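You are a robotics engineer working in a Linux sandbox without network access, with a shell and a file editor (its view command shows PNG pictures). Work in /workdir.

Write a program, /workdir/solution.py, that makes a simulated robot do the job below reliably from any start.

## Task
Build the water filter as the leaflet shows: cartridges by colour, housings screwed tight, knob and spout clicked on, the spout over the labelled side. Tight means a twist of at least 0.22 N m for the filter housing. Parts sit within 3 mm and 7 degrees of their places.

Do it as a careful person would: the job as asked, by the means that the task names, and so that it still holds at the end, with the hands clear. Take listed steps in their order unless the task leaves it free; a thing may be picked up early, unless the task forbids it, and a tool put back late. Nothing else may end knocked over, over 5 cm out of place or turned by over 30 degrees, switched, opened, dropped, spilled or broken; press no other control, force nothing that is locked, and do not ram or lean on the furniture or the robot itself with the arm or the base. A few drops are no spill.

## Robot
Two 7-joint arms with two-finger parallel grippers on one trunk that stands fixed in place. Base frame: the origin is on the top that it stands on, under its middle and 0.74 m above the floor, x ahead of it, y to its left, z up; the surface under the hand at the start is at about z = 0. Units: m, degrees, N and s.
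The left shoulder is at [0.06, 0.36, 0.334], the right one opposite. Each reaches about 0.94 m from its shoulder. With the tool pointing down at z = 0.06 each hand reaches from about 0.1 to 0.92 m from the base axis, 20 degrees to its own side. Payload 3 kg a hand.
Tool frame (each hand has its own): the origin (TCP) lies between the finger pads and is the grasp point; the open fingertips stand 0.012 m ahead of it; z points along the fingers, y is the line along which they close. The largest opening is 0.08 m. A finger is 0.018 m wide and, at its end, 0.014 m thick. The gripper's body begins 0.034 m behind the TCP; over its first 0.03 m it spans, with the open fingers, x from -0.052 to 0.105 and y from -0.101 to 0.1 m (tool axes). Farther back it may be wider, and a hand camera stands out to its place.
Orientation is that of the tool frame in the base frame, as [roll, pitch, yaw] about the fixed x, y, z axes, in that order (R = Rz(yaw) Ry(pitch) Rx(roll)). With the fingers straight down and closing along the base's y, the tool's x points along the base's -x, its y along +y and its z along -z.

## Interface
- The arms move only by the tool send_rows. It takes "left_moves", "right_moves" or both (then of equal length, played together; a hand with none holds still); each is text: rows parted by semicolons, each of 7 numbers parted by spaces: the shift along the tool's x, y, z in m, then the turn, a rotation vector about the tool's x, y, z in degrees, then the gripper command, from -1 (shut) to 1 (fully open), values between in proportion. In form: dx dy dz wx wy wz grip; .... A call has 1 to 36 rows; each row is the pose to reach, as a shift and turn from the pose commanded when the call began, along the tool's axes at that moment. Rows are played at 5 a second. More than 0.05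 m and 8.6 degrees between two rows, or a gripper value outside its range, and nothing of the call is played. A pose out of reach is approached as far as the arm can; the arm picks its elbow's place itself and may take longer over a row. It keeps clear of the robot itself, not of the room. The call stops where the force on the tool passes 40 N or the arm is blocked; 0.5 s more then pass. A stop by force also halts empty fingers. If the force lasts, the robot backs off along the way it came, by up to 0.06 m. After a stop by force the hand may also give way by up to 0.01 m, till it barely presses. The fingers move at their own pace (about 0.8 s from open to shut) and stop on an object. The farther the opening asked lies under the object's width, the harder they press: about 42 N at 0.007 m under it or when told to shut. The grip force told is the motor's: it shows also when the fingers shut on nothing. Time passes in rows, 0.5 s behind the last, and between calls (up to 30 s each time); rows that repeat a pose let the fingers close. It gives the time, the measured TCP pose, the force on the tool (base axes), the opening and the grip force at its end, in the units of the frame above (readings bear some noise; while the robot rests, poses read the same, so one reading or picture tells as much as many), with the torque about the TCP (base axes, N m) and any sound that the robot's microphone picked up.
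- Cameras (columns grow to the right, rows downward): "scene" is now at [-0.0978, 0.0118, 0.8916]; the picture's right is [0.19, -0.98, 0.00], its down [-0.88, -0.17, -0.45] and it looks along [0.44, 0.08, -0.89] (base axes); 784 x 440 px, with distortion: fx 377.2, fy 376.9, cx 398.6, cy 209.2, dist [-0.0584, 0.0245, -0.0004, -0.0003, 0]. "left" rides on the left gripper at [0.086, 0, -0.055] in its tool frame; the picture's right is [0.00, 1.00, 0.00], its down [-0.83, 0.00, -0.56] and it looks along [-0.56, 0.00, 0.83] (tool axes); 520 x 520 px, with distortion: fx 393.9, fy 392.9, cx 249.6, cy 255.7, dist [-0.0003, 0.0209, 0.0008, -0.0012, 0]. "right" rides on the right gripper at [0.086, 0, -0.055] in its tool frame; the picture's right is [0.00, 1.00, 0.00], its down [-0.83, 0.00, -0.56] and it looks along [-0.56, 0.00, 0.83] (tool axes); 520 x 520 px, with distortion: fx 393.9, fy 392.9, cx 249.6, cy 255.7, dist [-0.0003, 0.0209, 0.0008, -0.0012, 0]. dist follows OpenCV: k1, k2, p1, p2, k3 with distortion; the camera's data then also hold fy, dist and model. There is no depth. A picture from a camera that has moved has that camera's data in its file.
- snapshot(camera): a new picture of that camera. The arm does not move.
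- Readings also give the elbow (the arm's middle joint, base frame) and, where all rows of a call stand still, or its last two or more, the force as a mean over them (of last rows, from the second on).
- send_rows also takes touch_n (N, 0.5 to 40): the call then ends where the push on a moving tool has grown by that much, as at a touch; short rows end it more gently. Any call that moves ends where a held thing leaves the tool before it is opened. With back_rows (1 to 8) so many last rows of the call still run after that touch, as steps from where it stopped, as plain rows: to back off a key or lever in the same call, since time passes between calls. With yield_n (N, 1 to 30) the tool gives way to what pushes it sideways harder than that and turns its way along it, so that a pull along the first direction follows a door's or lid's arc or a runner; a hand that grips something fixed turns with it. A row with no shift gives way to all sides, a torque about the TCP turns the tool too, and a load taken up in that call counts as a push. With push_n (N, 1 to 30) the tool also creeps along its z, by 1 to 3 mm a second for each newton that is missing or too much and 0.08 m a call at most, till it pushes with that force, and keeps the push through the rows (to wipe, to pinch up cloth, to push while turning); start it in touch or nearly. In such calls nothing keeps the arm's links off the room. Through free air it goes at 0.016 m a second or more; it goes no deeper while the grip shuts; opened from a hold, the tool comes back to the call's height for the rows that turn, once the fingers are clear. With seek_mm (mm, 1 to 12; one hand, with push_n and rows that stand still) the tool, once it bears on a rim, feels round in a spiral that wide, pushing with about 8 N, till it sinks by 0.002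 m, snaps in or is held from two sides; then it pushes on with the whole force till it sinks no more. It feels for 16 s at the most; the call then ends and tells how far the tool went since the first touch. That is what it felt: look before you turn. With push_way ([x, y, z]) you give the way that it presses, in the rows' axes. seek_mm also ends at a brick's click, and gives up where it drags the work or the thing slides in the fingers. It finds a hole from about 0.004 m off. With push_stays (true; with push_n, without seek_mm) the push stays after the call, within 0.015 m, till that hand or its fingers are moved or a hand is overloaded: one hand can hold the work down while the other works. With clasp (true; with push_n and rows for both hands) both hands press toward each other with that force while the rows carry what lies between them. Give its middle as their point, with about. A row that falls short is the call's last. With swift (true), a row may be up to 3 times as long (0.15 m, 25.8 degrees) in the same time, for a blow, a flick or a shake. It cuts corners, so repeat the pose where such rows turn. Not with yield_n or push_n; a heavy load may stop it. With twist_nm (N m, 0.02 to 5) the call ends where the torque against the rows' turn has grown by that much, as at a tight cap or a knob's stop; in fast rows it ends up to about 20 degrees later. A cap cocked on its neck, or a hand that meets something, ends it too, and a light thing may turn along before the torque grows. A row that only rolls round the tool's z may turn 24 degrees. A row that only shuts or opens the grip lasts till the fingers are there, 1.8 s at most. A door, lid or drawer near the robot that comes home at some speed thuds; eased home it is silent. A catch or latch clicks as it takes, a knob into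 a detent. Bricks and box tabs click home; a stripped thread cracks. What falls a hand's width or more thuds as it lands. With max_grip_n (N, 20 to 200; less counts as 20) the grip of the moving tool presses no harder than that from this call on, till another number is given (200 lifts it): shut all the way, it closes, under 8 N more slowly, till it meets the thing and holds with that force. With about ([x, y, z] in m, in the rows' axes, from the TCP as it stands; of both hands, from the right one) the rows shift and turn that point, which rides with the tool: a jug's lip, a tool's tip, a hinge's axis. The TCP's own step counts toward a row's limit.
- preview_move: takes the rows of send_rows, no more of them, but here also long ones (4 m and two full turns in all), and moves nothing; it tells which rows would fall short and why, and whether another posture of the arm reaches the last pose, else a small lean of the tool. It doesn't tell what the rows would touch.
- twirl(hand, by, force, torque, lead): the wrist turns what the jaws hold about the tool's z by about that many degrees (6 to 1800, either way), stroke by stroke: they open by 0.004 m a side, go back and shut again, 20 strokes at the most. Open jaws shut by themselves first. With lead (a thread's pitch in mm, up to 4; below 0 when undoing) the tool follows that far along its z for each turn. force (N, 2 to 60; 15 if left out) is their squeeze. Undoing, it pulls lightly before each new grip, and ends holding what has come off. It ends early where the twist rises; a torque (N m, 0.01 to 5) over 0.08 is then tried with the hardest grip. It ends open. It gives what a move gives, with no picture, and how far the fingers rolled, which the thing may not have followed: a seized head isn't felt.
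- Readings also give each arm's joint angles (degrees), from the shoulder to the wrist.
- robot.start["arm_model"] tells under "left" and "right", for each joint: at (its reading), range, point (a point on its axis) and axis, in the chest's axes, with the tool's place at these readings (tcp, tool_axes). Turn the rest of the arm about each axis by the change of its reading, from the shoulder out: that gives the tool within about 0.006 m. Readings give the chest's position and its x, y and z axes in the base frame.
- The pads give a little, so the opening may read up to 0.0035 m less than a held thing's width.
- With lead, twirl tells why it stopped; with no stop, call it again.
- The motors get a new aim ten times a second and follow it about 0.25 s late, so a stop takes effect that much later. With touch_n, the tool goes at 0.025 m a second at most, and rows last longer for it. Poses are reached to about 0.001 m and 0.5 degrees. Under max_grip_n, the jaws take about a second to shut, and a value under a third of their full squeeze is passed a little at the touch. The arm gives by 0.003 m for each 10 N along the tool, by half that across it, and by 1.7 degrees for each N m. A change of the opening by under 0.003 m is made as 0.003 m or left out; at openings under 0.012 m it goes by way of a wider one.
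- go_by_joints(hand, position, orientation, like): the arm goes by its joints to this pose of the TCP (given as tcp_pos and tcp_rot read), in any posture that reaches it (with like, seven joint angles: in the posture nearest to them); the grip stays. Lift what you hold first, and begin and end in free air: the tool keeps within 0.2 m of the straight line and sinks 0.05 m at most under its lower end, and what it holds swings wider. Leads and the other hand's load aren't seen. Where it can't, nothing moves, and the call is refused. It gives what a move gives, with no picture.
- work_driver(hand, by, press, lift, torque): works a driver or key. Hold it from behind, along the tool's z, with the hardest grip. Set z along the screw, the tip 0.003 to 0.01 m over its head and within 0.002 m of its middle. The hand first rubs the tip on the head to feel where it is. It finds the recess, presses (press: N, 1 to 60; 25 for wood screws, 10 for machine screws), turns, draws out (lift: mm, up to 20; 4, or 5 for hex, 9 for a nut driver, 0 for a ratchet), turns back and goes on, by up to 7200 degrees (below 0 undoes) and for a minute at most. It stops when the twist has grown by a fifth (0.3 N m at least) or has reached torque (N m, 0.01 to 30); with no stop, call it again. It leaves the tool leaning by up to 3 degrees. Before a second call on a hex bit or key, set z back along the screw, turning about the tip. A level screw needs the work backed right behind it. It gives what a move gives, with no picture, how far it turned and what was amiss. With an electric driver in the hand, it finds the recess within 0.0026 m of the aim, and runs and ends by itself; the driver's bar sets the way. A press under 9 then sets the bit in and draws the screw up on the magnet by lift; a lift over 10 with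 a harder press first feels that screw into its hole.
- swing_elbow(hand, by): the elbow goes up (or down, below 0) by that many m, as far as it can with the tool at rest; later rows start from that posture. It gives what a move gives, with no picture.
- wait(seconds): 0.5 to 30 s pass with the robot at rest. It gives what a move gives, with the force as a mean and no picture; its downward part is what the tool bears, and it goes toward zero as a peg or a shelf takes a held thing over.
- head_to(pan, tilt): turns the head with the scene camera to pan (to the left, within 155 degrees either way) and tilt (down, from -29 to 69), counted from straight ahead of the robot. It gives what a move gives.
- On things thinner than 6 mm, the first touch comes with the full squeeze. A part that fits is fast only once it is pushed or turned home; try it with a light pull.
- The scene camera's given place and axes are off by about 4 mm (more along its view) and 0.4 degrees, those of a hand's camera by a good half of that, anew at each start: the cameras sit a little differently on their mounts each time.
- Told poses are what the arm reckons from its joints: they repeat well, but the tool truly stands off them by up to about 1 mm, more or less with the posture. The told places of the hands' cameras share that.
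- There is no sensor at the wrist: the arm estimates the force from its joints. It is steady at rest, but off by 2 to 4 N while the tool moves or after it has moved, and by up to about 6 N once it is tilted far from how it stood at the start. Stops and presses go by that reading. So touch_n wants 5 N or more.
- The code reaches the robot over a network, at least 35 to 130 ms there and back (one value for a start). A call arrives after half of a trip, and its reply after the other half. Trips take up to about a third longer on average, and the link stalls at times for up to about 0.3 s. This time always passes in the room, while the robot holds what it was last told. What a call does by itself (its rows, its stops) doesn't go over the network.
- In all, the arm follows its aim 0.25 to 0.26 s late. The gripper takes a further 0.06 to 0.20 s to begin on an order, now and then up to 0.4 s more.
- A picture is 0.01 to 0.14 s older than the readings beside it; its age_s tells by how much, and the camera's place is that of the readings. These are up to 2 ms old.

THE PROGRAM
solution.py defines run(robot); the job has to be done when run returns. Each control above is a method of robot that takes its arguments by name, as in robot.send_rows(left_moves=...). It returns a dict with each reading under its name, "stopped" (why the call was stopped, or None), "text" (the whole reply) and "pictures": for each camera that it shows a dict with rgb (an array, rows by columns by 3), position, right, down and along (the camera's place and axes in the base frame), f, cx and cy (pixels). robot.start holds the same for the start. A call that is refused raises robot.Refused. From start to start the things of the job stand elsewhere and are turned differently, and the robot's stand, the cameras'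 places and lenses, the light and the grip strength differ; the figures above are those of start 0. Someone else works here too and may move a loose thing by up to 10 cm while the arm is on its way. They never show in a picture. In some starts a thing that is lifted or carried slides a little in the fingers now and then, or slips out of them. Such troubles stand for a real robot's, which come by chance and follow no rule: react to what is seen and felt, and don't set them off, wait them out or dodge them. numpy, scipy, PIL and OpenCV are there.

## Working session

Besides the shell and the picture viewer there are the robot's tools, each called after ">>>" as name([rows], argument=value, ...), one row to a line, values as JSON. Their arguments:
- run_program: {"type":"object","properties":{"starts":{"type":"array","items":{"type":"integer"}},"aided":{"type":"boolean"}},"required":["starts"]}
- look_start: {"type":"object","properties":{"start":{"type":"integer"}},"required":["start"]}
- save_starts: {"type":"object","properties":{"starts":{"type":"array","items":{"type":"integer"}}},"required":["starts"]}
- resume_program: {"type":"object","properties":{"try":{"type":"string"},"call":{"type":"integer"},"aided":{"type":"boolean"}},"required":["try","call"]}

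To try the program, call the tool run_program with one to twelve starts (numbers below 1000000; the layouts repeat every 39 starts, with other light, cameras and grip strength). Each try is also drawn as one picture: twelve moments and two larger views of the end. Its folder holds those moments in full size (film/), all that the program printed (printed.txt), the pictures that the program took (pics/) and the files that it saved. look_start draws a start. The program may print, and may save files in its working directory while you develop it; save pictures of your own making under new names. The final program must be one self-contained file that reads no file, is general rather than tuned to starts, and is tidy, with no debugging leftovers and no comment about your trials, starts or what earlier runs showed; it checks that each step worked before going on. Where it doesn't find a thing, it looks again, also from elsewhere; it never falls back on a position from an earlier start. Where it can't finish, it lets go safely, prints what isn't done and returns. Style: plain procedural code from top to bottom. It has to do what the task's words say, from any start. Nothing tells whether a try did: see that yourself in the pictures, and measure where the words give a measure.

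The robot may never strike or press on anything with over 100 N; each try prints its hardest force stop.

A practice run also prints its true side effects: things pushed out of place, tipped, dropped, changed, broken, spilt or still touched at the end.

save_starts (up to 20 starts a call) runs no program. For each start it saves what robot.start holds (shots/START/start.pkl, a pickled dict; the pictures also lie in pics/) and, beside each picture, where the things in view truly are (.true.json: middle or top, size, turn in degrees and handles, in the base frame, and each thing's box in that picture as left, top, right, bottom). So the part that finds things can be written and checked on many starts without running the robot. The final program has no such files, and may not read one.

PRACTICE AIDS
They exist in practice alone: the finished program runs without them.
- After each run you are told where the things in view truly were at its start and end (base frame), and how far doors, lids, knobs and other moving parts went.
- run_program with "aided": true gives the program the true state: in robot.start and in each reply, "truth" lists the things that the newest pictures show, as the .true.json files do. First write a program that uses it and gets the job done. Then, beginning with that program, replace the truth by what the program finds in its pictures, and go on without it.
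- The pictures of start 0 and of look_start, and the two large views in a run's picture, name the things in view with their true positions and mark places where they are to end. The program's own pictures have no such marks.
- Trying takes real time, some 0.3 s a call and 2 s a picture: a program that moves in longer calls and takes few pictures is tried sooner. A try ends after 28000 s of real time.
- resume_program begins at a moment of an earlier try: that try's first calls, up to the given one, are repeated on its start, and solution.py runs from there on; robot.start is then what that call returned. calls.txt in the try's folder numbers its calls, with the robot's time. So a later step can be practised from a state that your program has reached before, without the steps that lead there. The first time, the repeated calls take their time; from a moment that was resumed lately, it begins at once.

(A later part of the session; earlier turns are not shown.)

```bash
cd /workdir && cat src/p5*.py src/p6*.py
```

```text
# ---------------------------------------------------------------------------------- finding things
# A clue is (colour, points in the thing's frame, the way that they face).

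def on_top(colour, points):
    return colour, points, points * 0 + [0, 0, 1]


def on_side(colour, radius, *heights):
    points = circles(*[(radius, z) for z in heights], count=12)
    return colour, points, points * [1, 1, 0] / radius


def on_ends(colour, radius, height):
    points = circles((radius, 0), (radius, height), count=10)
    return colour, points, np.sign(points - height / 2) * [0, 0, 1]


def both(*clues):
    return clues[0][0], *(np.vstack([clue[part] for clue in clues]) for part in (1, 2))


def standing(kind):
    """A stance is (resting pose, the turns to try, more clues)."""
    colour, points, normals = on_side('wood', SIZE[kind][0] + 0.014, 0)
    return np.eye(4), [0], [(colour, points, normals + [0, 0, 0.3])]


def lying(kind):
    radius, height = SIZE[kind]
    around = np.vstack([grid(0, [-radius - 0.014, radius + 0.014], np.linspace(0, height, 4)),
                        grid(0, [-0.01, 0.01], [-0.02, height + 0.02])])
    return (shift(z=radius) @ turn(Y, 90) @ shift(z=-height / 2), np.arange(0, 180, 12),
            [('wood', around, around * 0 + [-1, 0, 0])])


def cartridge_clues(colour):
    return [on_side(colour, 0.018, 0.056), on_side(colour, 0.018, 0.012, 0.035, 0.077, 0.1),
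            both(on_ends('grey', 0.013, 0.112), on_side('grey', 0.0185, 0.002, 0.11)),
            on_ends('dark', 0.002, 0.112)]


SPOUT_LINE = np.vstack([grid(0, 0, np.arange(0.02, 0.12, 0.015)),
                        (ARCH @ turn(Y, np.arange(0, 200, 15)) @ [-0.035, 0, 0, 1])[:, :3]])
CLUES = {
    'leaflet': [on_top('other', apply(LEAFLET_FRONT, grid(0, [-0.02, 0.02], [0.03, 0.1, 0.2]))),
                on_top('edge', apply(LEAFLET_FRONT, np.vstack([
                    grid(0, [-0.21, 0.21], np.linspace(0, 0.297, 8)),
                    grid(0, np.linspace(-0.21, 0.21, 8), [0, 0.297])]))),
                on_top('pale', apply(LEAFLET_FRONT, grid(0, np.linspace(-0.2, 0.2, 9), [0.01, 0.29]))),
                on_top('wood', np.vstack([grid(-0.11, np.linspace(-0.2, 0.2, 9), 0),
                                          grid([-0.09, -0.06, -0.03], [-0.24, 0.24], 0)]))],
    'base': [on_top('grey', circles((0.015, 0.036), (0.035, 0.036), count=6)),
             on_top('grey', grid(np.linspace(-0.17, 0.17, 9), [-0.036, 0.036], 0.036)),
             on_top('wood', np.vstack([grid(np.linspace(-0.17, 0.17, 6), [-0.068, 0.068], 0.02),
                                       grid([-0.2, 0.2], [-0.03, 0, 0.03], 0.02)])),
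             on_top('pale', grid([-0.172, -0.092, -0.008, 0.075, 0.128, 0.172], [-0.02, 0.02], 0.036)),
             on_top('dark', np.vstack([circles((0.014, 0.05), x=x, count=6) for x in NECKS]))],
    'board': [on_top('edge', circles((0.005, 0.02), (0.012, 0.02), count=6)),
              on_top('wood', grid(np.linspace(-0.14, 0.14, 6), [-0.034, 0.034], 0.012)),
              on_top('edge', np.vstack([grid(np.linspace(-0.15, 0.15, 10), [-0.04, 0.04], 0.012),
                                        grid([-0.15, 0.15], np.linspace(-0.04, 0.04, 10), 0.012)])),
              on_top('edge', grid(np.linspace(-0.14, 0.09, 8), [-0.012, 0.012], 0.02)),
              on_top('edge', apply(SPOUT_ON_BOARD, SPOUT_LINE)),
              on_top('other', apply(SPOUT_ON_BOARD, SPOUT_LINE))],
    'ring': [on_top('red', circles((0.026, 0.004), count=24))],
    'housing': [on_side('grey', 0.027, 0.055, 0.075),
                both(on_side('pale', 0.028, 0.005, 0.015), on_top('pale', circles((0.027, 0.02), count=6))),
                both(on_side('pale', 0.028, 0.116, 0.124), on_top('pale', circles((0.02, 0.13), count=12))),
                on_side('other', 0.026, 0.03, 0.05, 0.08, 0.1), on_side('dark', 0.026, 0.04, 0.065, 0.09)],
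    'knob': [both(on_side('blue', 0.013, 0.004, 0.014), on_ends('blue', 0.008, 0.02))],
    **{f'{colour} cartridge': cartridge_clues(colour) for colour in COLOURS},
}
STANCES = {
    'leaflet': [(np.eye(4), np.arange(-50, 51, 5), [])],
    'base': [(np.eye(4), np.arange(0, 360, 8), [])],
    'board': [(np.eye(4), np.arange(0, 360, 8), [])],
    'ring': [(np.eye(4), [0], [])],
    'cartridge': [standing('cartridge'), lying('cartridge')],
    'housing': [standing('housing'), lying('housing')],
    'knob': [standing('knob')],
}


def hide(view, solids):
    """Note, for every third pixel, how far the view is free."""
    if 'free' not in view:
        height, width = view['image'].shape[:2]
        pixels = grid(np.arange(1, width + 1, 3), np.arange(1, height + 1, 3), 0)[:, None, :2]
        lens = np.array([[view['f'], 0, view['cx']], [0, view['fy'], view['cy']], [0, 0, 1]])
        rays = cv2.undistortPoints(pixels.copy(), lens, np.array(view['dist']))[:, 0]
        rays = np.c_[rays, np.ones(len(rays))] @ view['pose'][:3, :3].T
        view['rays'] = rays / length(rays)[:, None]
        view['free'] = np.full(((width + 2) // 3, (height + 2) // 3), np.inf)
    hit = first_hit(view['pose'][:3, 3], view['rays'], solids, 0.008)
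    view['free'] = np.minimum(view['free'], hit.reshape(view['free'].shape))


def agreement(views, clue, poses, blur):
    """For each pose, how much of a clue's colour the pictures show at its points."""
    colour, points, normals = clue
    places, facing = apply(poses, points), normals @ np.swapaxes(poses[:, :3, :3], 1, 2)
    total, weight = 0.002 * len(points), 0.02 * len(points)
    for view in views:
        pixels = project(view, places)
        inside = in_frame(view, pixels)
        u, v = np.moveaxis(np.rint(pixels * inside[..., None]).astype(int), -1, 0)
        rays = view['pose'][:3, 3] - places
        far = length(rays)
        seen = inside * (view['free'][u // 3, v // 3] > far + 0.04)
        seen = seen * ((facing * rays).sum(-1) / far - 0.15).clip(0)
        total += (seen * cv2.GaussianBlur(view['maps'][colour], (0, 0), blur)[v, u]).sum(1)
        weight += seen.sum(1)
    return total / weight


def search(views, clues, stance, yaws, spots):
    """The pose in this stance that fits the clues best, and how well, from 0 to 1."""
    def poses(guesses):
        return shift(*guesses[:, :3].T) @ turn(Z, guesses[:, 3]) @ stance

    score = agreement(views, clues[0], shift(*spots.T) @ stance, 3)
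    spots = spots[np.argsort(-score)[:min(2500, (score > 0.4 * score.max()).sum())]]
    guesses = np.c_[np.repeat(spots, len(yaws), 0), np.tile(yaws, len(spots))]
    for blur, spread in ((3, 1.0), (2, 0.6), (1.2, 0.3), (1, 0.15), (0.8, 0)):
        score = np.ones(len(guesses))
        for clue in clues[1:] + clues[:1]:
            score = score * (agreement(views, clue, poses(guesses), blur) + 0.02)
            best = np.argsort(-score)[:max(1500, len(score) // 2)]
            guesses, score = guesses[best], score[best]
        if spread:
            guesses = np.repeat(guesses[:75], 20, 0)
            guesses += (state['random'].normal(0, spread, guesses.shape)
                        * [0.005, 0.005, 0, 3 * (len(yaws) > 1)])
    return poses(guesses)[0], score[0] ** (1 / len(clues))


def table_limits(views):
    """The table's far, right and left edges."""
    xs, ys = np.arange(0.2, 1.0, 0.01), np.arange(-0.9, 0.9, 0.01)
    shown = agreement(views, on_top('wood', np.zeros((1, 3))), shift(*grid(xs, ys, 0).T), 1)
    wood = cv2.morphologyEx((shown > 0.6).reshape(len(xs), -1).astype(np.uint8), cv2.MORPH_OPEN,
                            np.ones((4, 4)))
    across = ys[wood[:45].mean(0) > 0.25]
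    along = xs[wood[:, (ys > across.min()) & (ys < across.max())].mean(1) > 0.25]
    return along.max(), across.min(), across.max()


def carry(name, pose):
    """Give a thing a new pose, and with it those that ride on it."""
    motion = pose @ inverse(things[name]['pose'])
    for other, thing in things.items():
        if other == name or thing['on'] == name:
            thing['pose'] = motion @ thing['pose']


def level_fit(views, name, spread):
    """Fit a thing's outlines, letting it shift and turn on what it rests on, or lie end for end."""
    kind, pose = things[name]['kind'], things[name]['pose']
    frame, upright = shift(*middle_of(name)), abs(pose[Z, Z]) > 0.9
    spread = [spread, spread, 0, 0, 0, 0 if kind in SIZE and upright else 400 * spread]
    poses = [pose]
    if kind == 'housing':
        poses.append(pose @ shift(z=SIZE[kind][1]) @ turn(Y, 180))
    fits = [fit(views, kind, pose, frame, spread, solids_of(all_but(name))) for pose in poses]
    note('fit', name, fits)
    return max(fits, key=lambda found: found[2])[::2]


def middle_of(name):
    thing = things[name]
    return (thing['pose'] @ shift(z=SIZE.get(thing['kind'], (0, 0))[1] / 2))[:3, 3]


def kind_of(name):
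    return next(word for word in name.split() if word in SOLIDS)


def clues_of(name):
    if name == 'board' and not riders('base'):
        rings = np.vstack([circles((0.026, 0.024), x=x, count=8) for x in RINGS_ON_BOARD])
        return CLUES[name][:2] + [on_top('red', rings)] + CLUES[name][2:]
    return CLUES.get(name) or CLUES[kind_of(name)]


def find(views, name):
    """Search the pictures for a thing, and add it to the things if it is there."""
    far, right, left = state['table']
    spots = grid(np.arange(0.05, far, 0.01), np.arange(right + 0.02, left - 0.02, 0.01), 0)
    if 'board' in things:
        spots[distance(spots + [0, 0, 0.01], solids_of(['board'])) < 0.005, Z] = 0.02
    taken = solids_of(all_but('board', name, *riders(name))) + STAND
    spots = spots[distance(spots + [0, 0, 0.004], taken) > 0.005]
    pose, score = max((search(views, clues_of(name) + more, stance, yaws, spots)
                       for stance, yaws, more in STANCES[kind_of(name)]), key=lambda found: found[1])
    note('find', name, score)
    if score > 0.45:
        things.setdefault(name, {'kind': kind_of(name), 'pose': pose, 'on': 'board' if pose[Z, 3] == 0.02 else None})
        carry(name, pose)
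    return score > 0.45

# ---------------------------------------------------------------------------------- planning
# A hold is a thing's pose in the tool's frame, a grip the tool's pose in the thing's frame.

def grasp(kind, lean, depth):
    """The hold of a thing taken this far under its top, which leans toward the camera."""
    return turn(Y, -lean) @ turn(X, 180) @ shift(z=depth - SIZE[kind][1])


SLANTS = ((25, 0.012), (45, 0.012), (-45, 0.01), (-60, 0.012), (75, 0.012), (90, 0.012), (90, 0.03),
          (90, 0.05), (-90, 0.06), (90, 0.085), (-90, 0.1))
HOLDS = {
    'ring': [shift(0, side * 0.026, FINGERTIP) @ turn(X, 180) for side in (1, -1)],
    'cartridge': [grasp('cartridge', *way) for way in ((0, 0.015), *SLANTS)],
    'housing': [grasp('housing', *way) for way in ((0, 0.011), *SLANTS)],
    'knob': [grasp('knob', lean, 0.003) for lean in (0, 35, -35)],
    'spout': [turn(Z, yaw) @ turn(Y, 180) @ shift(-0.003, 0, -0.138) for yaw in (0, 180)],
}
OPENING = {'ring': 0.014, 'cartridge': 0.053, 'housing': 0.071, 'knob': 0.042, 'spout': 0.028}
SKINS = {kind: skin(SOLIDS[kind], 0.016) for kind in HOLDS}
FINGER_SKINS = {kind: skin(fingers(opening), 0.01) for kind, opening in OPENING.items()}
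BODY_SKIN = skin(GRIPPER_BODY, 0.016)
SAFE_HEIGHT = 0.215
NO_SITE = {'cost': np.inf}


def cheapest(sites):
    return min(sites, key=lambda site: site['cost'], default=NO_SITE)


def riders(*names):
    return [name for name, thing in things.items() if thing['on'] in names]


def surroundings(*ignored):
    """The table, the wall, what stands beside the table, and the things."""
    far, right, left = state['table']
    room = [block((-1, 2), (-2, 2), (-1, -0.003)), block((far, 2), (-2, 2), (-1, 2)),
            block((0.1, 2), (-2, right - 0.03), (-1, 0.3)), block((0.1, 2), (left + 0.05, 2), (-1, 0.3))]
    return room + solids_of(all_but(*ignored))


def parked(hand, place):
    """The posture in which an arm leaves most room to the other one, which works at this place."""
    away = place[:2] - [0.06, -0.36 * MIRROR[hand]]
    facing = np.degrees(np.arctan2(MIRROR[hand] * away[Y], away[X])).clip(-30, 80)
    return PARKED + (length(away) < 0.3) * (facing - PARKED[0]) * np.array([1, 0, -1, 0, 0, 0, 0])


def ball_gap(centres, radii, other_centres, other_radii):
    square = ((centres ** 2).sum(-1)[..., None] + (other_centres ** 2).sum(-1)[..., None, :]
              - 2 * centres @ np.swapaxes(other_centres, -1, -2))
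    return (np.sqrt(abs(square)) - radii[:, None] - other_radii).min((-1, -2))


def arm_room(hand, posture, solids, other_posture, last_link=7):
    """The room that an arm has to spare from the solids and the robot; below zero is too little."""
    balls, other = arm_balls(hand, posture), arm_balls(OTHER[hand], other_posture)
    moving, outer, inner = BALL_LINK > 2, BALL_LINK > 4, BALL_LINK < 3
    counted = moving & (BALL_LINK <= last_link)
    return np.min([
        (distance(balls[:, counted], solids) - BALL_RADIUS[counted]).min(1) - 0.008,
        (distance(balls[:, moving], STAND[:2]) - BALL_RADIUS[moving]).min(1) - 0.008,
        ball_gap(balls[:, moving], BALL_RADIUS[moving], other, BALL_RADIUS) - 0.035,
        ball_gap(balls[:, outer], BALL_RADIUS[outer], balls[:, inner], BALL_RADIUS[inner]) - 0.015,
        np.minimum(posture - LOWEST, HIGHEST - posture).min(1) * 0.01 - 0.02], 0)


def strain(hand, posture):
    """A cost that favours a high elbow, and joints far from their limits and near where they are."""
    margin = np.minimum(posture - LOWEST, HIGHEST - posture).clip(0)
    return ((0.4 / (margin + 2)).sum(1) + 0.001 * abs(posture[:, 2])
            + 0.0004 * abs(posture - joints(hand)).max(1) + 0.66 - links(hand, posture)[:, 4, Z, 3])


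def gripper_room(kind, tools, rises, solids):
    """The room that the open gripper has to spare on its way straight down to each tool pose."""
    room = np.where((abs(tools[:, Z, Y]) < 0.3) & (tools[:, Z, Z] < 0.1), 1.0, -1.0)
    for points, margin in ((FINGER_SKINS[kind], 0.002), (BODY_SKIN, 0.009)):
        for rise in rises:
            if room.max() > 0:
                gaps = distance(apply(rise @ tools[room > 0], points), solids + STAND, 0.04)
                room[room > 0] = np.minimum(room[room > 0], gaps.min(1) - margin)
    return room


def turning_room(hand, posture, index, way, tools, room, solids, other):
    """How many degrees the tool can go on from each posture through a circle of poses."""
    free, span = True, 0
    for step in range(1, 12):
        at = (index + way * step) % len(tools)
        posture, arrived = follow(hand, posture, tools[at])
        free = (free & arrived & (room[at] > 0) & (arm_room(hand, posture, solids, other, 6) > 0)
                & (np.minimum(posture - LOWEST, HIGHEST - posture)[:, 6] > 15))
        span = span + free * 360 / len(tools)
    return span


def best_site(hand, name, pose, hold, touched=None, screwing=False, turns=np.arange(0, 360, 15)):
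    """The best way for a hand to come straight down to a thing at this pose, and go up again.

    A site gives the grip, the posture to begin from and, for screwing, the turn back and ahead.
    """
    kind = things[name]['kind']
    shape = apply(pose, SKINS[kind])
    heights = np.linspace(0, 0.1 if screwing else SAFE_HEIGHT - shape[:, Z].min(), 7)
    rises, enough = shift(z=heights), heights > 0.07
    everything, solids = surroundings(name), surroundings(name, *filter(None, [touched]))
    if not screwing:
        above = surroundings(name, touched, *riders('base') * (touched == 'base'))
        if distance(apply(rises[1:], shape), above, 0.01).min() < 0:
            return NO_SITE
        enough &= distance(apply(rises, shape), everything, 0.03).min(1) > 0.02
    grips = turn(Z, turns if kind in SIZE else [0]) @ inverse(hold)
    tools, other = pose @ grips, parked(OTHER[hand], pose[:3, 3])
    room = gripper_room(kind, tools, rises[[0, 1, 2, 4, 6]], solids)
    found = [postures(hand, tool) if spare > 0 else np.zeros((0, 7)) for tool, spare in zip(tools, room)]
    index, low = np.repeat(np.arange(len(tools)), [len(some) for some in found]), np.vstack(found)
    if not len(low):
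        return NO_SITE
    whim = state['whim'] * (state['random'].random(len(tools)) + state['random'].random())
    cost = (0.002 / (abs(room) + 0.002) + abs(tools[:, Z, Y]) + whim)[index] + strain(hand, low)
    best = np.argsort(cost)[:400]
    spare = arm_room(hand, low[best], solids, other, 6)
    order = np.argsort(cost[best] + 0.002 / spare.clip(1e-9))[:40]
    index, low, cost, spare = index[best[order]], low[best[order]], cost[best[order]], spare[order]
    back = ahead = 0 * cost
    if screwing:
        back, ahead = (turning_room(hand, low, index, way, tools, room, solids, other) for way in (1, -1))
        cost += 100 / (back + ahead + 1e-9)
    site, high = NO_SITE, low
    for level in range(1, len(rises)):
        high, arrived = follow(hand, high, rises[level] @ tools[index])
        spare = np.minimum(spare, arm_room(hand, high, solids, other, 6)) * arrived
        if enough[level] and spare.max() > 0:
            free = (spare > 0) & (arm_room(hand, high, everything, other) > -0.005)
            total = (cost + 0.002 / (spare.clip(0) + 0.003) + 0.5 * strain(hand, high)
                     + 10 * (heights[-1] - heights[level]) + np.where(free, 0, np.inf))
            best = total.argmin()
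            if total[best] < min(site['cost'], 5):
                site = {'cost': total[best], 'hand': hand, 'name': name, 'pose': pose, 'hold': hold,
                        'grip': grips[index[best]], 'above': high[best], 'back': back[best],
                        'ahead': ahead[best]}
    return site


def fitting_site(hand, name, place, hold):
    """The site for fitting a thing; none if it hangs too slanted in the fingers."""
    if things[name]['kind'] != 'spout' and hold[Z, Z] > -0.87:
        return NO_SITE
    return best_site(hand, name, things['base']['pose'] @ place, hold, 'base')


def resting_site(hand, name, hold, place, upright):
    """A site in free room on the table, upright only where a hand can take the thing on from there."""
    kind = things[name]['kind']
    stances = [np.eye(4)] if upright else turn(Z, np.arange(0, 360, 90)) @ lying(kind)[0]
    if gripper_room(kind, stances[0] @ turn(Z, np.array([0, 180])) @ inverse(hold) + shift(0.4) - np.eye(4),
                    [np.eye(4)], surroundings(*things)).max() < 0:
        return NO_SITE
    takers = [(one, top) for top in HOLDS[kind][:2] for one in HANDS
              if upright and fitting_site(one, name, place, top)['cost'] < np.inf]
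    far, right, left = state['table']
    spots = grid(np.arange(0.2, far - 0.12, 0.03), np.arange(right + 0.1, left - 0.1, 0.03), 0)
    solids = solids_of(all_but(name)) + STAND
    room = np.min([distance(spots + [0, 0, z], solids, 0.1 if upright else 0.2) for z in (0.02, 0.12)], 0)
    goal = (things['base']['pose'] @ place)[:3, 3]
    cost = (0.3 * length(spots - goal) + 0.3 * length(spots - middle_of(name)) - 3 * room
            + abs(length(spots - [0.06, -0.36 * MIRROR[hand], 0]) - 0.45))
    cost[room < (0.055 if upright else 0.09)] = np.inf
    for _ in range(10):
        if cost.min() < np.inf:
            spot = spots[cost.argmin()]
            cost[length(spots - spot) < 0.08] = np.inf
            for pose in shift(*spot) @ stances:
                site = best_site(hand, name, pose, hold)
                if site['cost'] < 2 and (not upright or any(best_site(one, name, pose, top)['cost'] < 2
                                                            for one, top in takers)):
                    return site
    return NO_SITE


def picking_site(names, place):
    """Choose one of the things, a hand and a hold: to fit it at once, or else to put it better."""
    picks = []
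    for name in sorted(names, key=lambda name: round(tilt_of(things[name]['pose']) / 90)):
        thing, best = things[name], NO_SITE
        for hold in HOLDS[thing['kind']]:
            if best['cost'] > 1.2:
                for hand in HANDS:
                    site = best_site(hand, name, thing['pose'], hold, thing['on'])
                    if site['cost'] < np.inf:
                        picks.append(site)
                        more = fitting_site(hand, name, place, hold)['cost'] + 3 * (1 + hold[Z, Z])
                        best = cheapest([best, dict(site, cost=site['cost'] + more)])
        if best['cost'] < np.inf:
            return best
    for upright in (True, False):
        for site in sorted(picks, key=lambda site: site['cost']):
            thing = things[site['name']]
            if thing['kind'] != 'spout' and (upright or tilt_of(thing['pose']) > 45):
                if resting_site(site['hand'], site['name'], site['hold'], place, upright)['cost'] < np.inf:
                    return site
    return NO_SITE


def screwing_site(name):
    site = NO_SITE
    for hold in HOLDS['housing'][:2]:
        if site['cost'] > 1.8:
            site = cheapest([site] + [best_site(hand, name, things[name]['pose'], hold, 'base', True)
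                                      for hand in HANDS])
    return site


def route(hand, goal):
    """Postures between which the arm, with its load, can go straight to the goal."""
    load = state['load'] if state['load'] and state['load']['hand'] == hand else None
    solids = surroundings(*[load['name']] if load else [])
    start, other = joints(hand), joints(OTHER[hand])

    def room(posture):
        spare = arm_room(hand, posture, solids, other)
        if load:
            shape = apply(tool_at(hand, posture) @ load['hold'], SKINS[things[load['name']]['kind']])
            inner = BALL_LINK < 5
            spare = np.min([
                spare, distance(shape, solids + STAND).min(1) - 0.015,
                ball_gap(arm_balls(hand, posture)[:, inner], BALL_RADIUS[inner], shape, 0.015),
                ball_gap(arm_balls(OTHER[hand], other), BALL_RADIUS, shape, 0.015)], 0)
        return spare

    def passable(first, second):
        steps = np.arange(int(abs(first - second).max() / 2) + 3)
        spare = room(np.linspace(first, second, len(steps)))
        need = np.minimum(spare[0] + 0.001 * steps, spare[-1] + 0.001 * steps[::-1])
        return (spare > np.minimum(need - 0.004, 0.008)).all()

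    if passable(start, goal):
        return [goal]
    random = state['random']
    middles = np.vstack([np.linspace(start, goal, 200), np.linspace(start, OVERHEAD, 100),
                         np.linspace(goal, OVERHEAD, 100)])
    middles += random.normal(0, 1, middles.shape) * random.uniform(3, 30, (len(middles), 1))
    nodes = np.vstack([start, goal, middles[room(middles) > 0.025]])
    cost = length(nodes[:, None] - nodes) ** 1.2 + 100
    for _ in range(150):
        before = dijkstra(cost, indices=1, return_predecessors=True)[1]
        path = [0]
        while before[path[-1]] >= 0:
            path.append(before[path[-1]])
        blocked = next(((a, b) for a, b in zip(path, path[1:]) if not passable(nodes[a], nodes[b])), None)
        if blocked:
            cost[blocked] = cost[blocked[::-1]] = np.inf
        elif path[-1] == 1:
            return nodes[path[1:]]
    raise Trouble('the arm has no free way')
```

```bash
cd /workdir && cat src/p7*.py src/p8*.py dev/hooks.py dev/off.py dev/mk.sh
```

```text
# ---------------------------------------------------------------------------------- looking round

LOOSE = ['leaflet', 'housing 1', 'housing 2', 'housing 3', 'blue cartridge', 'black cartridge',
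         'beige cartridge', 'knob', 'board', 'ring 1', 'ring 2', 'ring 3', 'spout']


def travel(hand, posture):
    if abs(joints(hand) - posture).max() > 3:
        for waypoint in route(hand, posture):
            swing(hand, waypoint)


def refit(views, name, spread):
    """Measure a thing near where it is expected; tell whether it is there."""
    pose, share = level_fit(views, name, spread)
    if share > 0.33:
        carry(name, pose)
    return share > 0.33


def locate(views, name, spread):
    if not refit(views, name, spread):
        raise Trouble(f'the {name} is not where it was')


def find_all(views):
    """Find the base and all that is neither fitted nor held; tell what is missing."""
    held = [state['load']['name']] if state['load'] else []
    hand_views = [view for view in views if view['camera'] != 'scene']
    for view in views:
        view.pop('free', None)
        hide(view, view['robot'] + solids_of(held))
    state['table'] = table_limits(views)
    if not ('base' in things and refit(hand_views, 'base', 0.003)):
        if not (find(views, 'base') and refit(hand_views, 'base', 0.006)):
            return ['base']
    base = things['base']['pose']
    for view in views:
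        if view['camera'] == 'scene':
            view['pose'] = view['pose'] @ fit([view], 'base', base, base, np.zeros(6), solids_of(all_but('base')),
                                              [0.003, 0.003, 0.004, 0.4, 0.4, 0.4])[1]
    for name in all_but('base', *riders('base'), *held):
        if not refit(views, name, 0.003):
            del things[name]
    for view in views:
        del view['free']
        hide(view, view['robot'] + solids_of(all_but('board', *riders('board'))))
    for name in LOOSE:
        if name == 'spout' and name not in things and 'board' in things:
            things[name] = {'kind': name, 'pose': things['board']['pose'] @ SPOUT_ON_BOARD, 'on': 'board'}
            refit(views, name, 0.002)
        elif name not in things and name != 'spout' and find(views, name):
            refit(views, name, 0.003)
        if name in things and name != 'board':
            for view in views:
                hide(view, solids_of([name]))
    return [name for name in LOOSE if name not in things]


def survey():
    """Look over the table from above, and from the sides while something is missing."""
    for hand in HANDS:
        travel(hand, OVERHEAD)
    views = [take_picture(camera) for camera in (*HANDS, 'scene')]
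    missing = find_all(views)
    for posture, hand in itertools.product(ASIDE, HANDS):
        if missing:
            travel(OTHER[hand], PARKED)
            travel(hand, posture)
            views += [take_picture(hand)]
            missing = find_all(views)
    note('survey', missing)


def calibrate(hand):
    """Find how a hand's camera sits on its mount, from pictures of the base taken all round."""
    middle, views = things['base']['pose'][:3, 3], []
    travel(OTHER[hand], PARKED)
    for quarter, height in enumerate((0.3, 0.24, 0.3, 0.24)):
        tools = (shift(*middle) @ turn(Z, 90 * quarter + np.array([0, 25, -25]))
                 @ shift(0.67 * height - 0.073, 0, height) @ turn(X, 180))
        found = np.vstack([postures(hand, tool) for tool in tools])
        if len(found):
            found = found[arm_room(hand, found, surroundings(), PARKED) > 0.015]
        if len(found):
            travel(hand, found[strain(hand, found).argmin()])
            views.append(take_picture(hand))
    base = things['base']['pose']
    _, mount, share = fit(views, 'base', base, base, [0.004, 0.004, 0, 0, 0, 1], solids_of(all_but('base')),
                          [0.002, 0.002, 0.003, 0.25, 0.25, 0.25])
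    note('mount', hand, len(views), share, as_motion(mount))
    if share > 0.4:
        state['mount'][hand] = mount
    return views


def read_labels(views):
    """The colours of the labels, neck by neck."""
    def likeness(colour, x):
        label = apply(things['base']['pose'], grid(np.linspace(x - 0.01, x + 0.01, 5), -0.036, 0.036))
        return sum(sample(view, view['maps'][colour], label).sum() for view in views)

    return max(itertools.permutations(COLOURS), key=lambda order: sum(map(likeness, order, NECKS)))


# ---------------------------------------------------------------------------------- handling

THREAD, PITCH = 0.009, 0.003
WIDTHS = {'ring': (0.003, 0.008), 'cartridge': (0.032, 0.04), 'housing': (0.048, 0.06),
          'knob': (0.022, 0.03), 'spout': (0.006, 0.013)}


def go_to(site):
    hand = site['hand']
    travel(OTHER[hand], parked(OTHER[hand], site['pose'][:3, 3]))
    travel(hand, site['above'])
    state['ceiling'][hand] = tool_pose(hand)[Z, 3]


def at_height(pose, z):
    return shift(z=z - pose[Z, 3]) @ pose


def rise(hand):
    """Go straight up to where the hand came down from."""
    if tool_pose(hand)[Z, 3] < state['ceiling'][hand] - 0.005:
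        if slide(hand, at_height(tool_pose(hand), state['ceiling'][hand]), 0.1):
            raise Trouble('the hand met something on its way up')
    state['ceiling'][hand] = 0


def come_down(hand, goal, height, tip=np.zeros(3)):
    """Go sideways till over the goal, then straight down to this height over it."""
    reach(hand, at_height(goal, tool_pose(hand)[Z, 3]), tip=tip)
    if tool_pose(hand)[Z, 3] > goal[Z, 3] + height + 0.003:
        reach(hand, shift(z=height) @ goal, 0.08, tip=tip)


def pick(site):
    """Take a thing, after measuring it from above and from close by."""
    hand, name = site['hand'], site['name']
    kind = things[name]['kind']
    set_fingers(hand, OPENING[kind])
    go_to(site)
    views = [take_picture(hand)]
    if kind == 'spout' and things[name]['on']:
        locate(views, 'board', 0.004)
    locate(views, name, 0.005)
    if length(apply(things[name]['pose'], SKINS[kind]) - apply(site['pose'], SKINS[kind])).max() > 0.007:
        return rise(hand)
    come_down(hand, things[name]['pose'] @ site['grip'], 0.05)
    locate([take_picture(hand)], name, 0.002)
    goal = things[name]['pose'] @ site['grip']
    come_down(hand, goal, 0.05)
    slide(hand, shift(z=0.003) @ goal, 0.025, touch_n=8)
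    note('down', hand, goal)
    if tool_pose(hand)[Z, 3] > goal[Z, 3] + 0.006:
        raise Trouble(f'the fingers met something over the {name}')
    lower_to_touch(hand, goal, 8)
    set_fingers(hand, 0, max_grip_n=20 if kind == 'ring' else 200)
    gap = reading(hand, 'finger_gap')
    note('grip', hand, name)
    if not WIDTHS[kind][0] < gap < WIDTHS[kind][1]:
        set_fingers(hand, OPENING[kind])
        raise Trouble(f'the fingers missed the {name}')
    state['load'] = {'hand': hand, 'name': name, 'gap': gap, 'hold': site['hold']}
    if kind == 'spout' and things[name]['on']:
        plug = things[name]['pose'] @ shift(z=0.01)
        upright = plug @ turn(Y, -3.5) @ inverse(plug) @ tool_pose(hand)
        slide(hand, upright, 0.015)
        slide(hand, shift(z=0.03) @ upright, 0.03)
    things[name]['on'] = None
    rise(hand)


def measure_load(view):
    """See how the thing sits in the fingers."""
    load = state['load']
    name, tool = load['name'], tool_pose(load['hand'])
    kind = things[name]['kind']
    fits = [fit([view], kind, tool @ load['hold'], tool @ shift(z=0.005),
                [0.002 * more, 0.0005, 0.002 * more, 4 if kind == 'ring' else 0.5, 2 * more, 0.5],
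                solids_of(all_but(name))) for more in (1, 3)]
    pose, _, share = fits[1] if fits[1][2] > fits[0][2] + 0.08 else fits[0]
    note('hold', name, pose, share, fits)
    if share < 0.33:
        raise Trouble(f'the {name} has turned in the fingers')
    load['hold'], things[name]['pose'] = inverse(tool) @ pose, pose


def bring(site, place, height):
    """Carry the load to this height over its place on the base; gives the tool's goal."""
    hand, load = site['hand'], state['load']
    go_to(site)
    for spread in (0.005, 0.002):
        view = take_picture(hand)
        measure_load(view)
        locate([view], 'base', spread)
        goal = things['base']['pose'] @ place @ site['grip'] @ site['hold'] @ inverse(load['hold'])
        come_down(hand, goal, height, load['hold'][:3, 3])
    return goal


def let_go(hand, opening):
    state['load'] = None
    set_fingers(hand, opening)


def put_down(site):
    """Set the load down on the table."""
    hand, name = site['hand'], site['name']
    go_to(site)
    measure_load(take_picture(hand))
    goal = site['pose'] @ site['grip'] @ site['hold'] @ inverse(state['load']['hold'])
    come_down(hand, goal, 0.015)
    lower_to_touch(hand, shift(z=-0.006) @ goal, 5)
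    note('peek', hand, name)
    let_go(hand, OPENING[things[name]['kind']])
    things[name]['pose'] = site['pose']
    note('peek', hand, name)
    rise(hand)
    note('peek', hand, name)


def press(hand, force, rows, **options):
    play(hand, [np.zeros(6)] * rows, push_n=force, push_way=(-tool_pose(hand)[Z, :3]).tolist(), **options)


def settle(hand, goal):
    """Lower the load into its seat, feeling round for it if it lands on a rim."""
    high = lower_to_touch(hand, shift(z=-0.005) @ goal) - 0.005
    note('touch', hand, high)
    if high > 0.004:
        press(hand, 8, 4, seek_mm=3)
        note('seek', hand, 0)
        high = lower_to_touch(hand, at_height(tool_pose(hand), goal[Z, 3] - 0.005)) - 0.005
        note('touch', hand, high)
    if high > 0.004:
        raise Trouble('the part does not go into its seat')


def click(hand):
    """Push the load home till it snaps, then ease off."""
    for force in (22, 27, 30, 30):
        press(hand, force, 6)
        note('push', hand, force / 1000)
        if heard('snap', 'click'):
            return press(hand, 2, 5)
    raise Trouble('the part does not click home')


def seat_ring(hand, name):
    """Look whether the ring lies flat round its neck, and press its high side down if not."""
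    seat = things[name]['pose']
    for _ in range(4):
        pose, _, share = fit([take_picture(hand)], 'ring', seat, seat, [0.0015, 0.0015, 0.005, 9, 9, 0],
                             solids_of(all_but(name)))
        note('seat', name, pose, share)
        if share > 0.5 and tilt_of(pose) < 5 and length(pose[:3, 3] - seat[:3, 3]) < 0.004:
            return
        across = shift(*seat[:3, 3]) @ turn(Z, np.degrees(np.arctan2(pose[X, Z], -pose[Y, Z])))
        site = cheapest([best_site(one, name, across, shift(z=FINGERTIP + 0.005) @ turn(X, 180), 'base',
                                   turns=np.array([-20, 0, 20, 160, 180, 200])) for one in HANDS])
        if share < 0.33 or site['cost'] == np.inf:
            break
        hand, goal = site['hand'], across @ site['grip']
        set_fingers(hand, 0.049)
        go_to(site)
        come_down(hand, goal, 0.025)
        lower_to_touch(hand, goal)
        note('push', hand, 0)
        rise(hand)
    things[name]['on'] = None
    raise Trouble(f'the {name} does not lie in its seat')


def fit_part(site, place):
    """Fit the load at its place on the base."""
    hand, name = site['hand'], site['name']
    kind = things[name]['kind']
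    goal = bring(site, place, 0.032)
    note('over', hand, name, place)
    if kind == 'ring':
        come_down(hand, goal, 0.018, state['load']['hold'][:3, 3])
    else:
        settle(hand, shift(z={'cartridge': 0, 'housing': THREAD}.get(kind, 0.002)) @ goal)
    if kind in ('knob', 'spout'):
        click(hand)
    let_go(hand, 0.012 if kind == 'ring' else OPENING[kind])
    things[name].update(pose=things['base']['pose'] @ place, on='base')
    rise(hand)
    note('fitted', hand, name, place)
    if kind == 'ring':
        seat_ring(hand, name)


def install(names, place):
    """Fit one of these things, by way of the table if it has to be taken in another way."""
    for _ in range(10):
        load = state['load']
        if not load:
            site = picking_site([name for name in names if name in things and things[name]['on'] != 'base'], place)
            if site is NO_SITE:
                raise Trouble('no hand can take the part')
            pick(site)
            continue
        hand, name, hold = load['hand'], load['name'], load['hold']
        site = fitting_site(hand, name, place, hold)
        if site['cost'] < np.inf:
            fit_part(site, place)
            return name
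        site = resting_site(hand, name, hold, place, True)
        if site is NO_SITE:
            site = resting_site(hand, name, hold, place, False)
        if site is NO_SITE:
            raise Trouble(f'there is no room to put the {name} down')
        put_down(site)
    raise Trouble('the part could not be brought to its place')


def twist(hand, axis, degrees, step, lead=0.0, **options):
    """Turn the tool about an upright axis, clockwise from above; tell how far it went."""
    start = tool_pose(hand)
    up, point = start[Z, :3], (inverse(start) @ axis)[:3, 3]
    angles = np.linspace(0, degrees, int(np.ceil(abs(degrees) / step)) + 1)[1:37]
    point = point - up * (point @ up)
    stopped = play(hand, [np.r_[-up * lead * a / 360, -up * a] for a in angles], about=point.tolist(), **options)
    done = -as_motion(tool_pose(hand) @ inverse(start))[5]
    return (done + 40 * np.sign(degrees)) % (360 * np.sign(degrees)) - 40 * np.sign(degrees), stopped


def screw(name):
    """Screw a housing down until it is tight."""
    site = screwing_site(name)
    if site['cost'] == np.inf:
        raise Trouble(f'no hand can turn the {name}')
    hand, housing = site['hand'], things[name]
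    set_fingers(hand, OPENING['housing'])
    go_to(site)
    locate([take_picture(hand)], 'base', 0.004)
    housing.setdefault('turned', 0)
    step = 24 if site['hold'][Z, Z] < -0.99 else 8
    span = min(site['back'] + site['ahead'], 315, 36 * step)

    def grip_pose():
        return shift(z=max(THREAD - PITCH * housing['turned'] / 360, 0)) @ housing['pose'] @ site['grip']

    come_down(hand, grip_pose(), 0.03)
    if slide(hand, grip_pose(), 0.025, touch_n=8):
        raise Trouble(f'the fingers met something over the {name}')
    back = min(site['back'], span)
    first = housing['pose'] @ turn(Z, back) @ site['grip']
    for _ in range(25):
        twist(hand, housing['pose'], -back, step)
        reach(hand, at_height(first, grip_pose()[Z, 3]), within=0.001)
        set_fingers(hand, 0, max_grip_n=25)
        back, stopped = 0, None
        while back < span - 10 and not stopped:
            fast = 360 * THREAD / PITCH - 45 - housing['turned']
            done, stopped = twist(hand, housing['pose'], min(span - back, fast if fast > 10 else 72),
                                  step if fast > 10 else 2, PITCH, twist_nm=0.7 if fast > 10 else 0.4)
            back, housing['turned'] = back + done, housing['turned'] + done
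            note('twist', hand, name, done, stopped)
        if stopped:
            for _ in range(2):
                call('wait', seconds=0.5)
                note('twist', hand, name, 0, 'rest')
                done = twist(hand, housing['pose'], 2, 1)[0]
                housing['turned'] += done
            call('wait', seconds=0.5)
            note('twist', hand, name, 0, 'rest')
        set_fingers(hand, OPENING['housing'])
        note('twist', hand, name, 0, 'open')
        if stopped and housing['turned'] > 1000:
            return rise(hand)
    raise Trouble(f'the {name} does not get tight')


# ---------------------------------------------------------------------------------- the job

def recover():
    for hand in HANDS:
        if state['grip'][hand] == -1 and not state['load']:
            set_fingers(hand, min(reading(hand, 'finger_gap') + 0.014, 0.08))
        rise(hand)
    survey()


def persist(step, *arguments):
    """Try a step until it works, looking afresh after each trouble."""
    for attempt in range(3):
        state['whim'] = 0.15 * attempt
        try:
            if attempt:
                recover()
            return step(*arguments)
        except (Trouble, state['robot'].Refused) as trouble:
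            print(f'Trouble: {trouble}')
    raise Trouble('it keeps failing')


def prepare():
    for hand in HANDS:
        slide(hand, at_height(tool_pose(hand), 0.43))
    call('head_to', pan=0, tilt=63)
    survey()
    colours = read_labels([view for hand in HANDS for view in calibrate(hand)])
    survey()
    return colours


def run(robot):
    things.clear()
    state.update(robot=robot, reply=robot.start, grip=dict.fromkeys(HANDS, 1.0), load=None, wood={}, mount={},
                 ceiling=dict.fromkeys(HANDS, 0), random=np.random.default_rng(0), table=(1, -1, 1), whim=0)
    colours = prepare()
    note('colours', colours)
    for x in NECKS:
        persist(install, ['ring 1', 'ring 2', 'ring 3'], shift(x, 0, 0.037))
    for x, colour in zip(NECKS, colours):
        persist(install, [f'{colour} cartridge'], shift(x, 0, 0.037))
    for x in NECKS:
        persist(screw, persist(install, ['housing 1', 'housing 2', 'housing 3'], shift(x, 0, 0.042)))
    persist(install, ['knob'], shift(STEM, 0, 0.045))
    persist(install, ['spout'], shift(SOCKET, 0, 0.042) @ turn(Z, -90))
    for hand in HANDS:
        travel(hand, PARKED)


# ================= dev hooks
import pickle, copy, traceback
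np.set_printoptions(precision=4, suppress=True, linewidth=220)
LOG = []; DEV = {'calls': 0, 'truth': [], 'pic': 0}
KEY = {'leaflet': 'leaflet', 'base': 'filter base', 'board': 'board', 'ring': 'sealing ring', 'housing': 'housing', 'knob': 'knob', 'spout': 'spout', 'beige cartridge': 'sediment', 'black cartridge': 'carbon', 'blue cartridge': 'mineral'}
def log(*a):
    open('log.txt', 'a').write('%d t%.0f ' % (DEV['calls'], state['reply']['time']) + ' '.join(str(x) for x in a) + '\n')
def mm(v): return '[' + ' '.join('%.1f' % (1000 * x) for x in v) + ']'
def true_of(name, pose):
    kind = kind_of(name); c = (pose @ shift(z=SIZE.get(kind, (0, 0))[1] / 2))[:3, 3]
    if kind == 'spout': c = (pose @ shift(0.033, 0, 0.0825))[:3, 3]
    t = min([t for t in DEV['truth'] if KEY.get(name, KEY.get(kind)) in t['name']], key=lambda t: np.linalg.norm(c - t['centre']), default=None)
    return c, t
def err(name, pose):
    c, t = true_of(name, pose)
    if t is None: return '?'
    yaw = np.degrees(np.arctan2(pose[1, 0], pose[0, 0])) if tilt_of(pose) < 45 else np.degrees(np.arctan2(pose[1, 2], pose[0, 2]))
    return 'err' + mm(c - t['centre']) + ' yaw %.1f/%s tilt %.1f/%s' % (yaw, t['yaw'], tilt_of(pose), t['tilt'])
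class Spy:
    def __init__(s, robot): s.r = robot; s.start = robot.start; s.Refused = robot.Refused
    def __getattr__(s, control):
        def go(**a):
            DEV['calls'] += 1
            r = getattr(s.r, control)(**a)
            if control == 'snapshot':
                DEV['truth'] = r.get('truth') or []
                p = dict(r['pictures'][a['camera']]); p['png'] = cv2.imencode('.png', p.pop('rgb'))[1]
                pickle.dump(dict(p, truth=r.get('truth'), reply={k: v for k, v in state['reply'].items() if k not in ('pictures', 'truth')}, cam=a['camera'], things=things,
                                 state={k: v for k, v in state.items() if k not in ('robot', 'reply')}), open('c%04d.pkl' % DEV['calls'], 'wb'))
            else:
                extra = [l[:200] for l in r['text'].split('\n') if l and not l.startswith(('time', 'left_', 'right_', 'chest', 'head pan', 'left joint', 'right joint', 'stops so'))]
                if extra: log('   >>', control, extra)
            return r
        return go
def feel(h):
    r = state['reply']; return 'z %.4f F %s M %s gap %s %s' % (r[h + '_tcp_pos'][2], r[h + '_ft_force'], r[h + '_moment'], r[h + '_finger_gap'], r[h + '_grip_force'])
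def note(what, *a):
    if what == 'find': log(what, a[0], '%.2f' % a[1])
    elif what == 'fit': log(what, a[0], *['| %.2f %s' % (f[2], err(a[0], f[0])) for f in a[1]])
    elif what == 'hold': log(what, a[0], '%.2f %.2f' % (a[3][0][2], a[3][1][2]), err(a[0], a[1]), 'change', (as_motion(inverse(tool_pose(state['load']['hand'])) @ a[1] @ inverse(state['load']['hold'])) * [1e3, 1e3, 1e3, 1, 1, 1]).round(1))
    elif what == 'seat': log(what, a[0], '%.2f' % a[2], err(a[0], a[1]))
    elif what == 'peek':
        if 'truth' in state['robot'].start:
            state['robot'].snapshot(camera=a[0]); t = true_of(a[1], things[a[1]]['pose'])[1]; log(what, t and (t['centre'], t['tilt']), tool_pose(a[0])[:3, 3], feel(a[0]), joints(a[0]).round())
    elif what == 'down': log(what, mm(tool_pose(a[0])[:3, 3] - a[1][:3, 3]), feel(a[0]))
    elif what in ('grip', 'touch', 'seek', 'push'): log(what, a[0], a[1] if isinstance(a[1], str) else '%.1f' % (1000 * a[1]), feel(a[0]))
    elif what == 'twist': log(what, '%.0f' % a[2], 'sum %.0f' % things[a[1]]['turned'], str(a[3])[:12], feel(a[0]), joints(a[0]).round())
    elif what in ('over', 'fitted'):
        if 'truth' in state['robot'].start:
            state['robot'].snapshot(camera=a[0]); c, t = true_of(a[1], things[a[1]]['pose']); b = true_of('base', things['base']['pose'])[1]
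            if t and b:
                B = shift(*b['centre'][:2]) @ things['base']['pose'] @ inverse(things['base']['pose']) @ turn(Z, np.degrees(np.arctan2(things['base']['pose'][1, 0], things['base']['pose'][0, 0])))
                log(what, a[1], 'true offset', mm(np.array(t['centre']) - true_of(a[1], B @ a[2])[0]), 'tilt', t['tilt'], 'yaw', t['yaw'])
    else: log(what, *a)
_go_to = go_to
def go_to(site):
    log('SITE', site['hand'], site['name'], 'cost %.2f' % site['cost'], 'lean %d' % np.degrees(np.arctan2(site['hold'][0, 2], -site['hold'][2, 2])), site['pose'][:3, 3], site['above'].round(), site['back'], site['ahead']); _go_to(site)
_print = print
def print(*a): log('PRINT', *a); _print(*a)
_run = run
def run(robot):
    try: _run(Spy(robot))
    except Exception: print(traceback.format_exc()[-600:])
    _print('calls', DEV['calls'], 'time', state['reply']['time'], 'cpu', round(time.process_time()))
import sys,pickle,glob,types,numpy as np,cv2
np.set_printoptions(precision=4,suppress=True,linewidth=220)
def build(parts=None):
    src=''.join(open(f).read() for f in sorted(glob.glob('/workdir/src/p*.py')))
    m=types.ModuleType('sol'); exec(compile(src,'sol','exec'),m.__dict__); m.note=lambda *a:None; m.time=types.SimpleNamespace(sleep=lambda s:0); return m
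def load(f):
    p=pickle.load(open(f,'rb'))
    if 'png' in p: p['rgb']=cv2.imdecode(p['png'],1)
    return p
def reset(m):
    m.state.clear(); m.things.clear(); m.state.update(wood={},mount={},random=np.random.default_rng(0),load=None)
def view(m,p,cam=None):
    cam=cam or p.get('cam','right')
    class R:
        def snapshot(s,camera): return dict(p.get('reply',{}),pictures={camera:p})
    m.state['robot']=R()
    if 'reply' not in p:
        old=m.robot_solids
        if 'tool' in p:
            T=np.eye(4); T[:3,3],T[:3,:3]=p['tool']; m.robot_solids=lambda c:m.placed(T,m.fingers(p['gap']))
        else: m.robot_solids=lambda c:[]
        m.state['wood'].setdefault(cam,np.array([.55,.05,4.6]))
        v=m.take_picture(cam); m.robot_solids=old
    else: v=m.take_picture(cam)
    v['rgb']=p['rgb']; v['truth']=p.get('truth'); return v
def overlay(m,v,items,sc=2,crop=True,hiding=[]):
    im=cv2.resize(v['rgb'][:,:,::-1],None,fx=sc,fy=sc,interpolation=cv2.INTER_CUBIC); U=[]
    for kind,T in items:
        P,N=m.outline_points(v,kind,T,hiding); uv=(m.project(v,m.apply(T,P))+.5)*sc-.5; U.append(uv)
        for q in uv: cv2.circle(im,(int(round(q[0])),int(round(q[1]))),1 if sc>2 else 0,(0,255,0),-1)
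    U=np.vstack(U)
    if crop and len(U):
        a=(U.min(0)-25).clip(0).astype(int); b=(U.max(0)+25).astype(int); im=im[a[1]:b[1],a[0]:b[0]]
    return im
def sheet(ims,out,W=1600):
    rows=[];cur=[];w=0
    for i in ims:
        if w+i.shape[1]>W and cur: rows.append(cur);cur=[];w=0
        cur.append(i[:,:W]);w+=i.shape[1]
    rows.append(cur); R=[]
    for r in rows:
        H=max(i.shape[0] for i in r); x=np.hstack([cv2.copyMakeBorder(i,0,H-i.shape[0],0,0,0) for i in r]); R.append(cv2.copyMakeBorder(x,0,0,0,max(0,W-x.shape[1]),0)[:,:W])
    cv2.imwrite(out,np.vstack(R))
import copy,json
def replay(m,f,mount=None):
    """restore things and state as they were at this picture"""
    p=load(f); m.state.clear(); m.state.update(copy.deepcopy(p['state'])); m.things.clear(); m.things.update(copy.deepcopy(p['things'])); m.state['reply']=p['reply']
    if mount is not None: m.state['mount']=mount
    class R:
        def snapshot(s,camera): return dict(pictures={camera:p})
    m.state['robot']=R(); v=m.take_picture(p['cam']); v['rgb']=p['rgb']; v['truth']=p.get('truth'); return v
def C(run,n): return f'/workdir/runs/{run}/c{n:04d}.pkl'
cd /workdir; cat src/p*.py dev/hooks.py $1 > solution.py; python3 -m py_compile solution.py; python3 -m pyflakes solution.py 2>/dev/null | grep -v redefinition
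```

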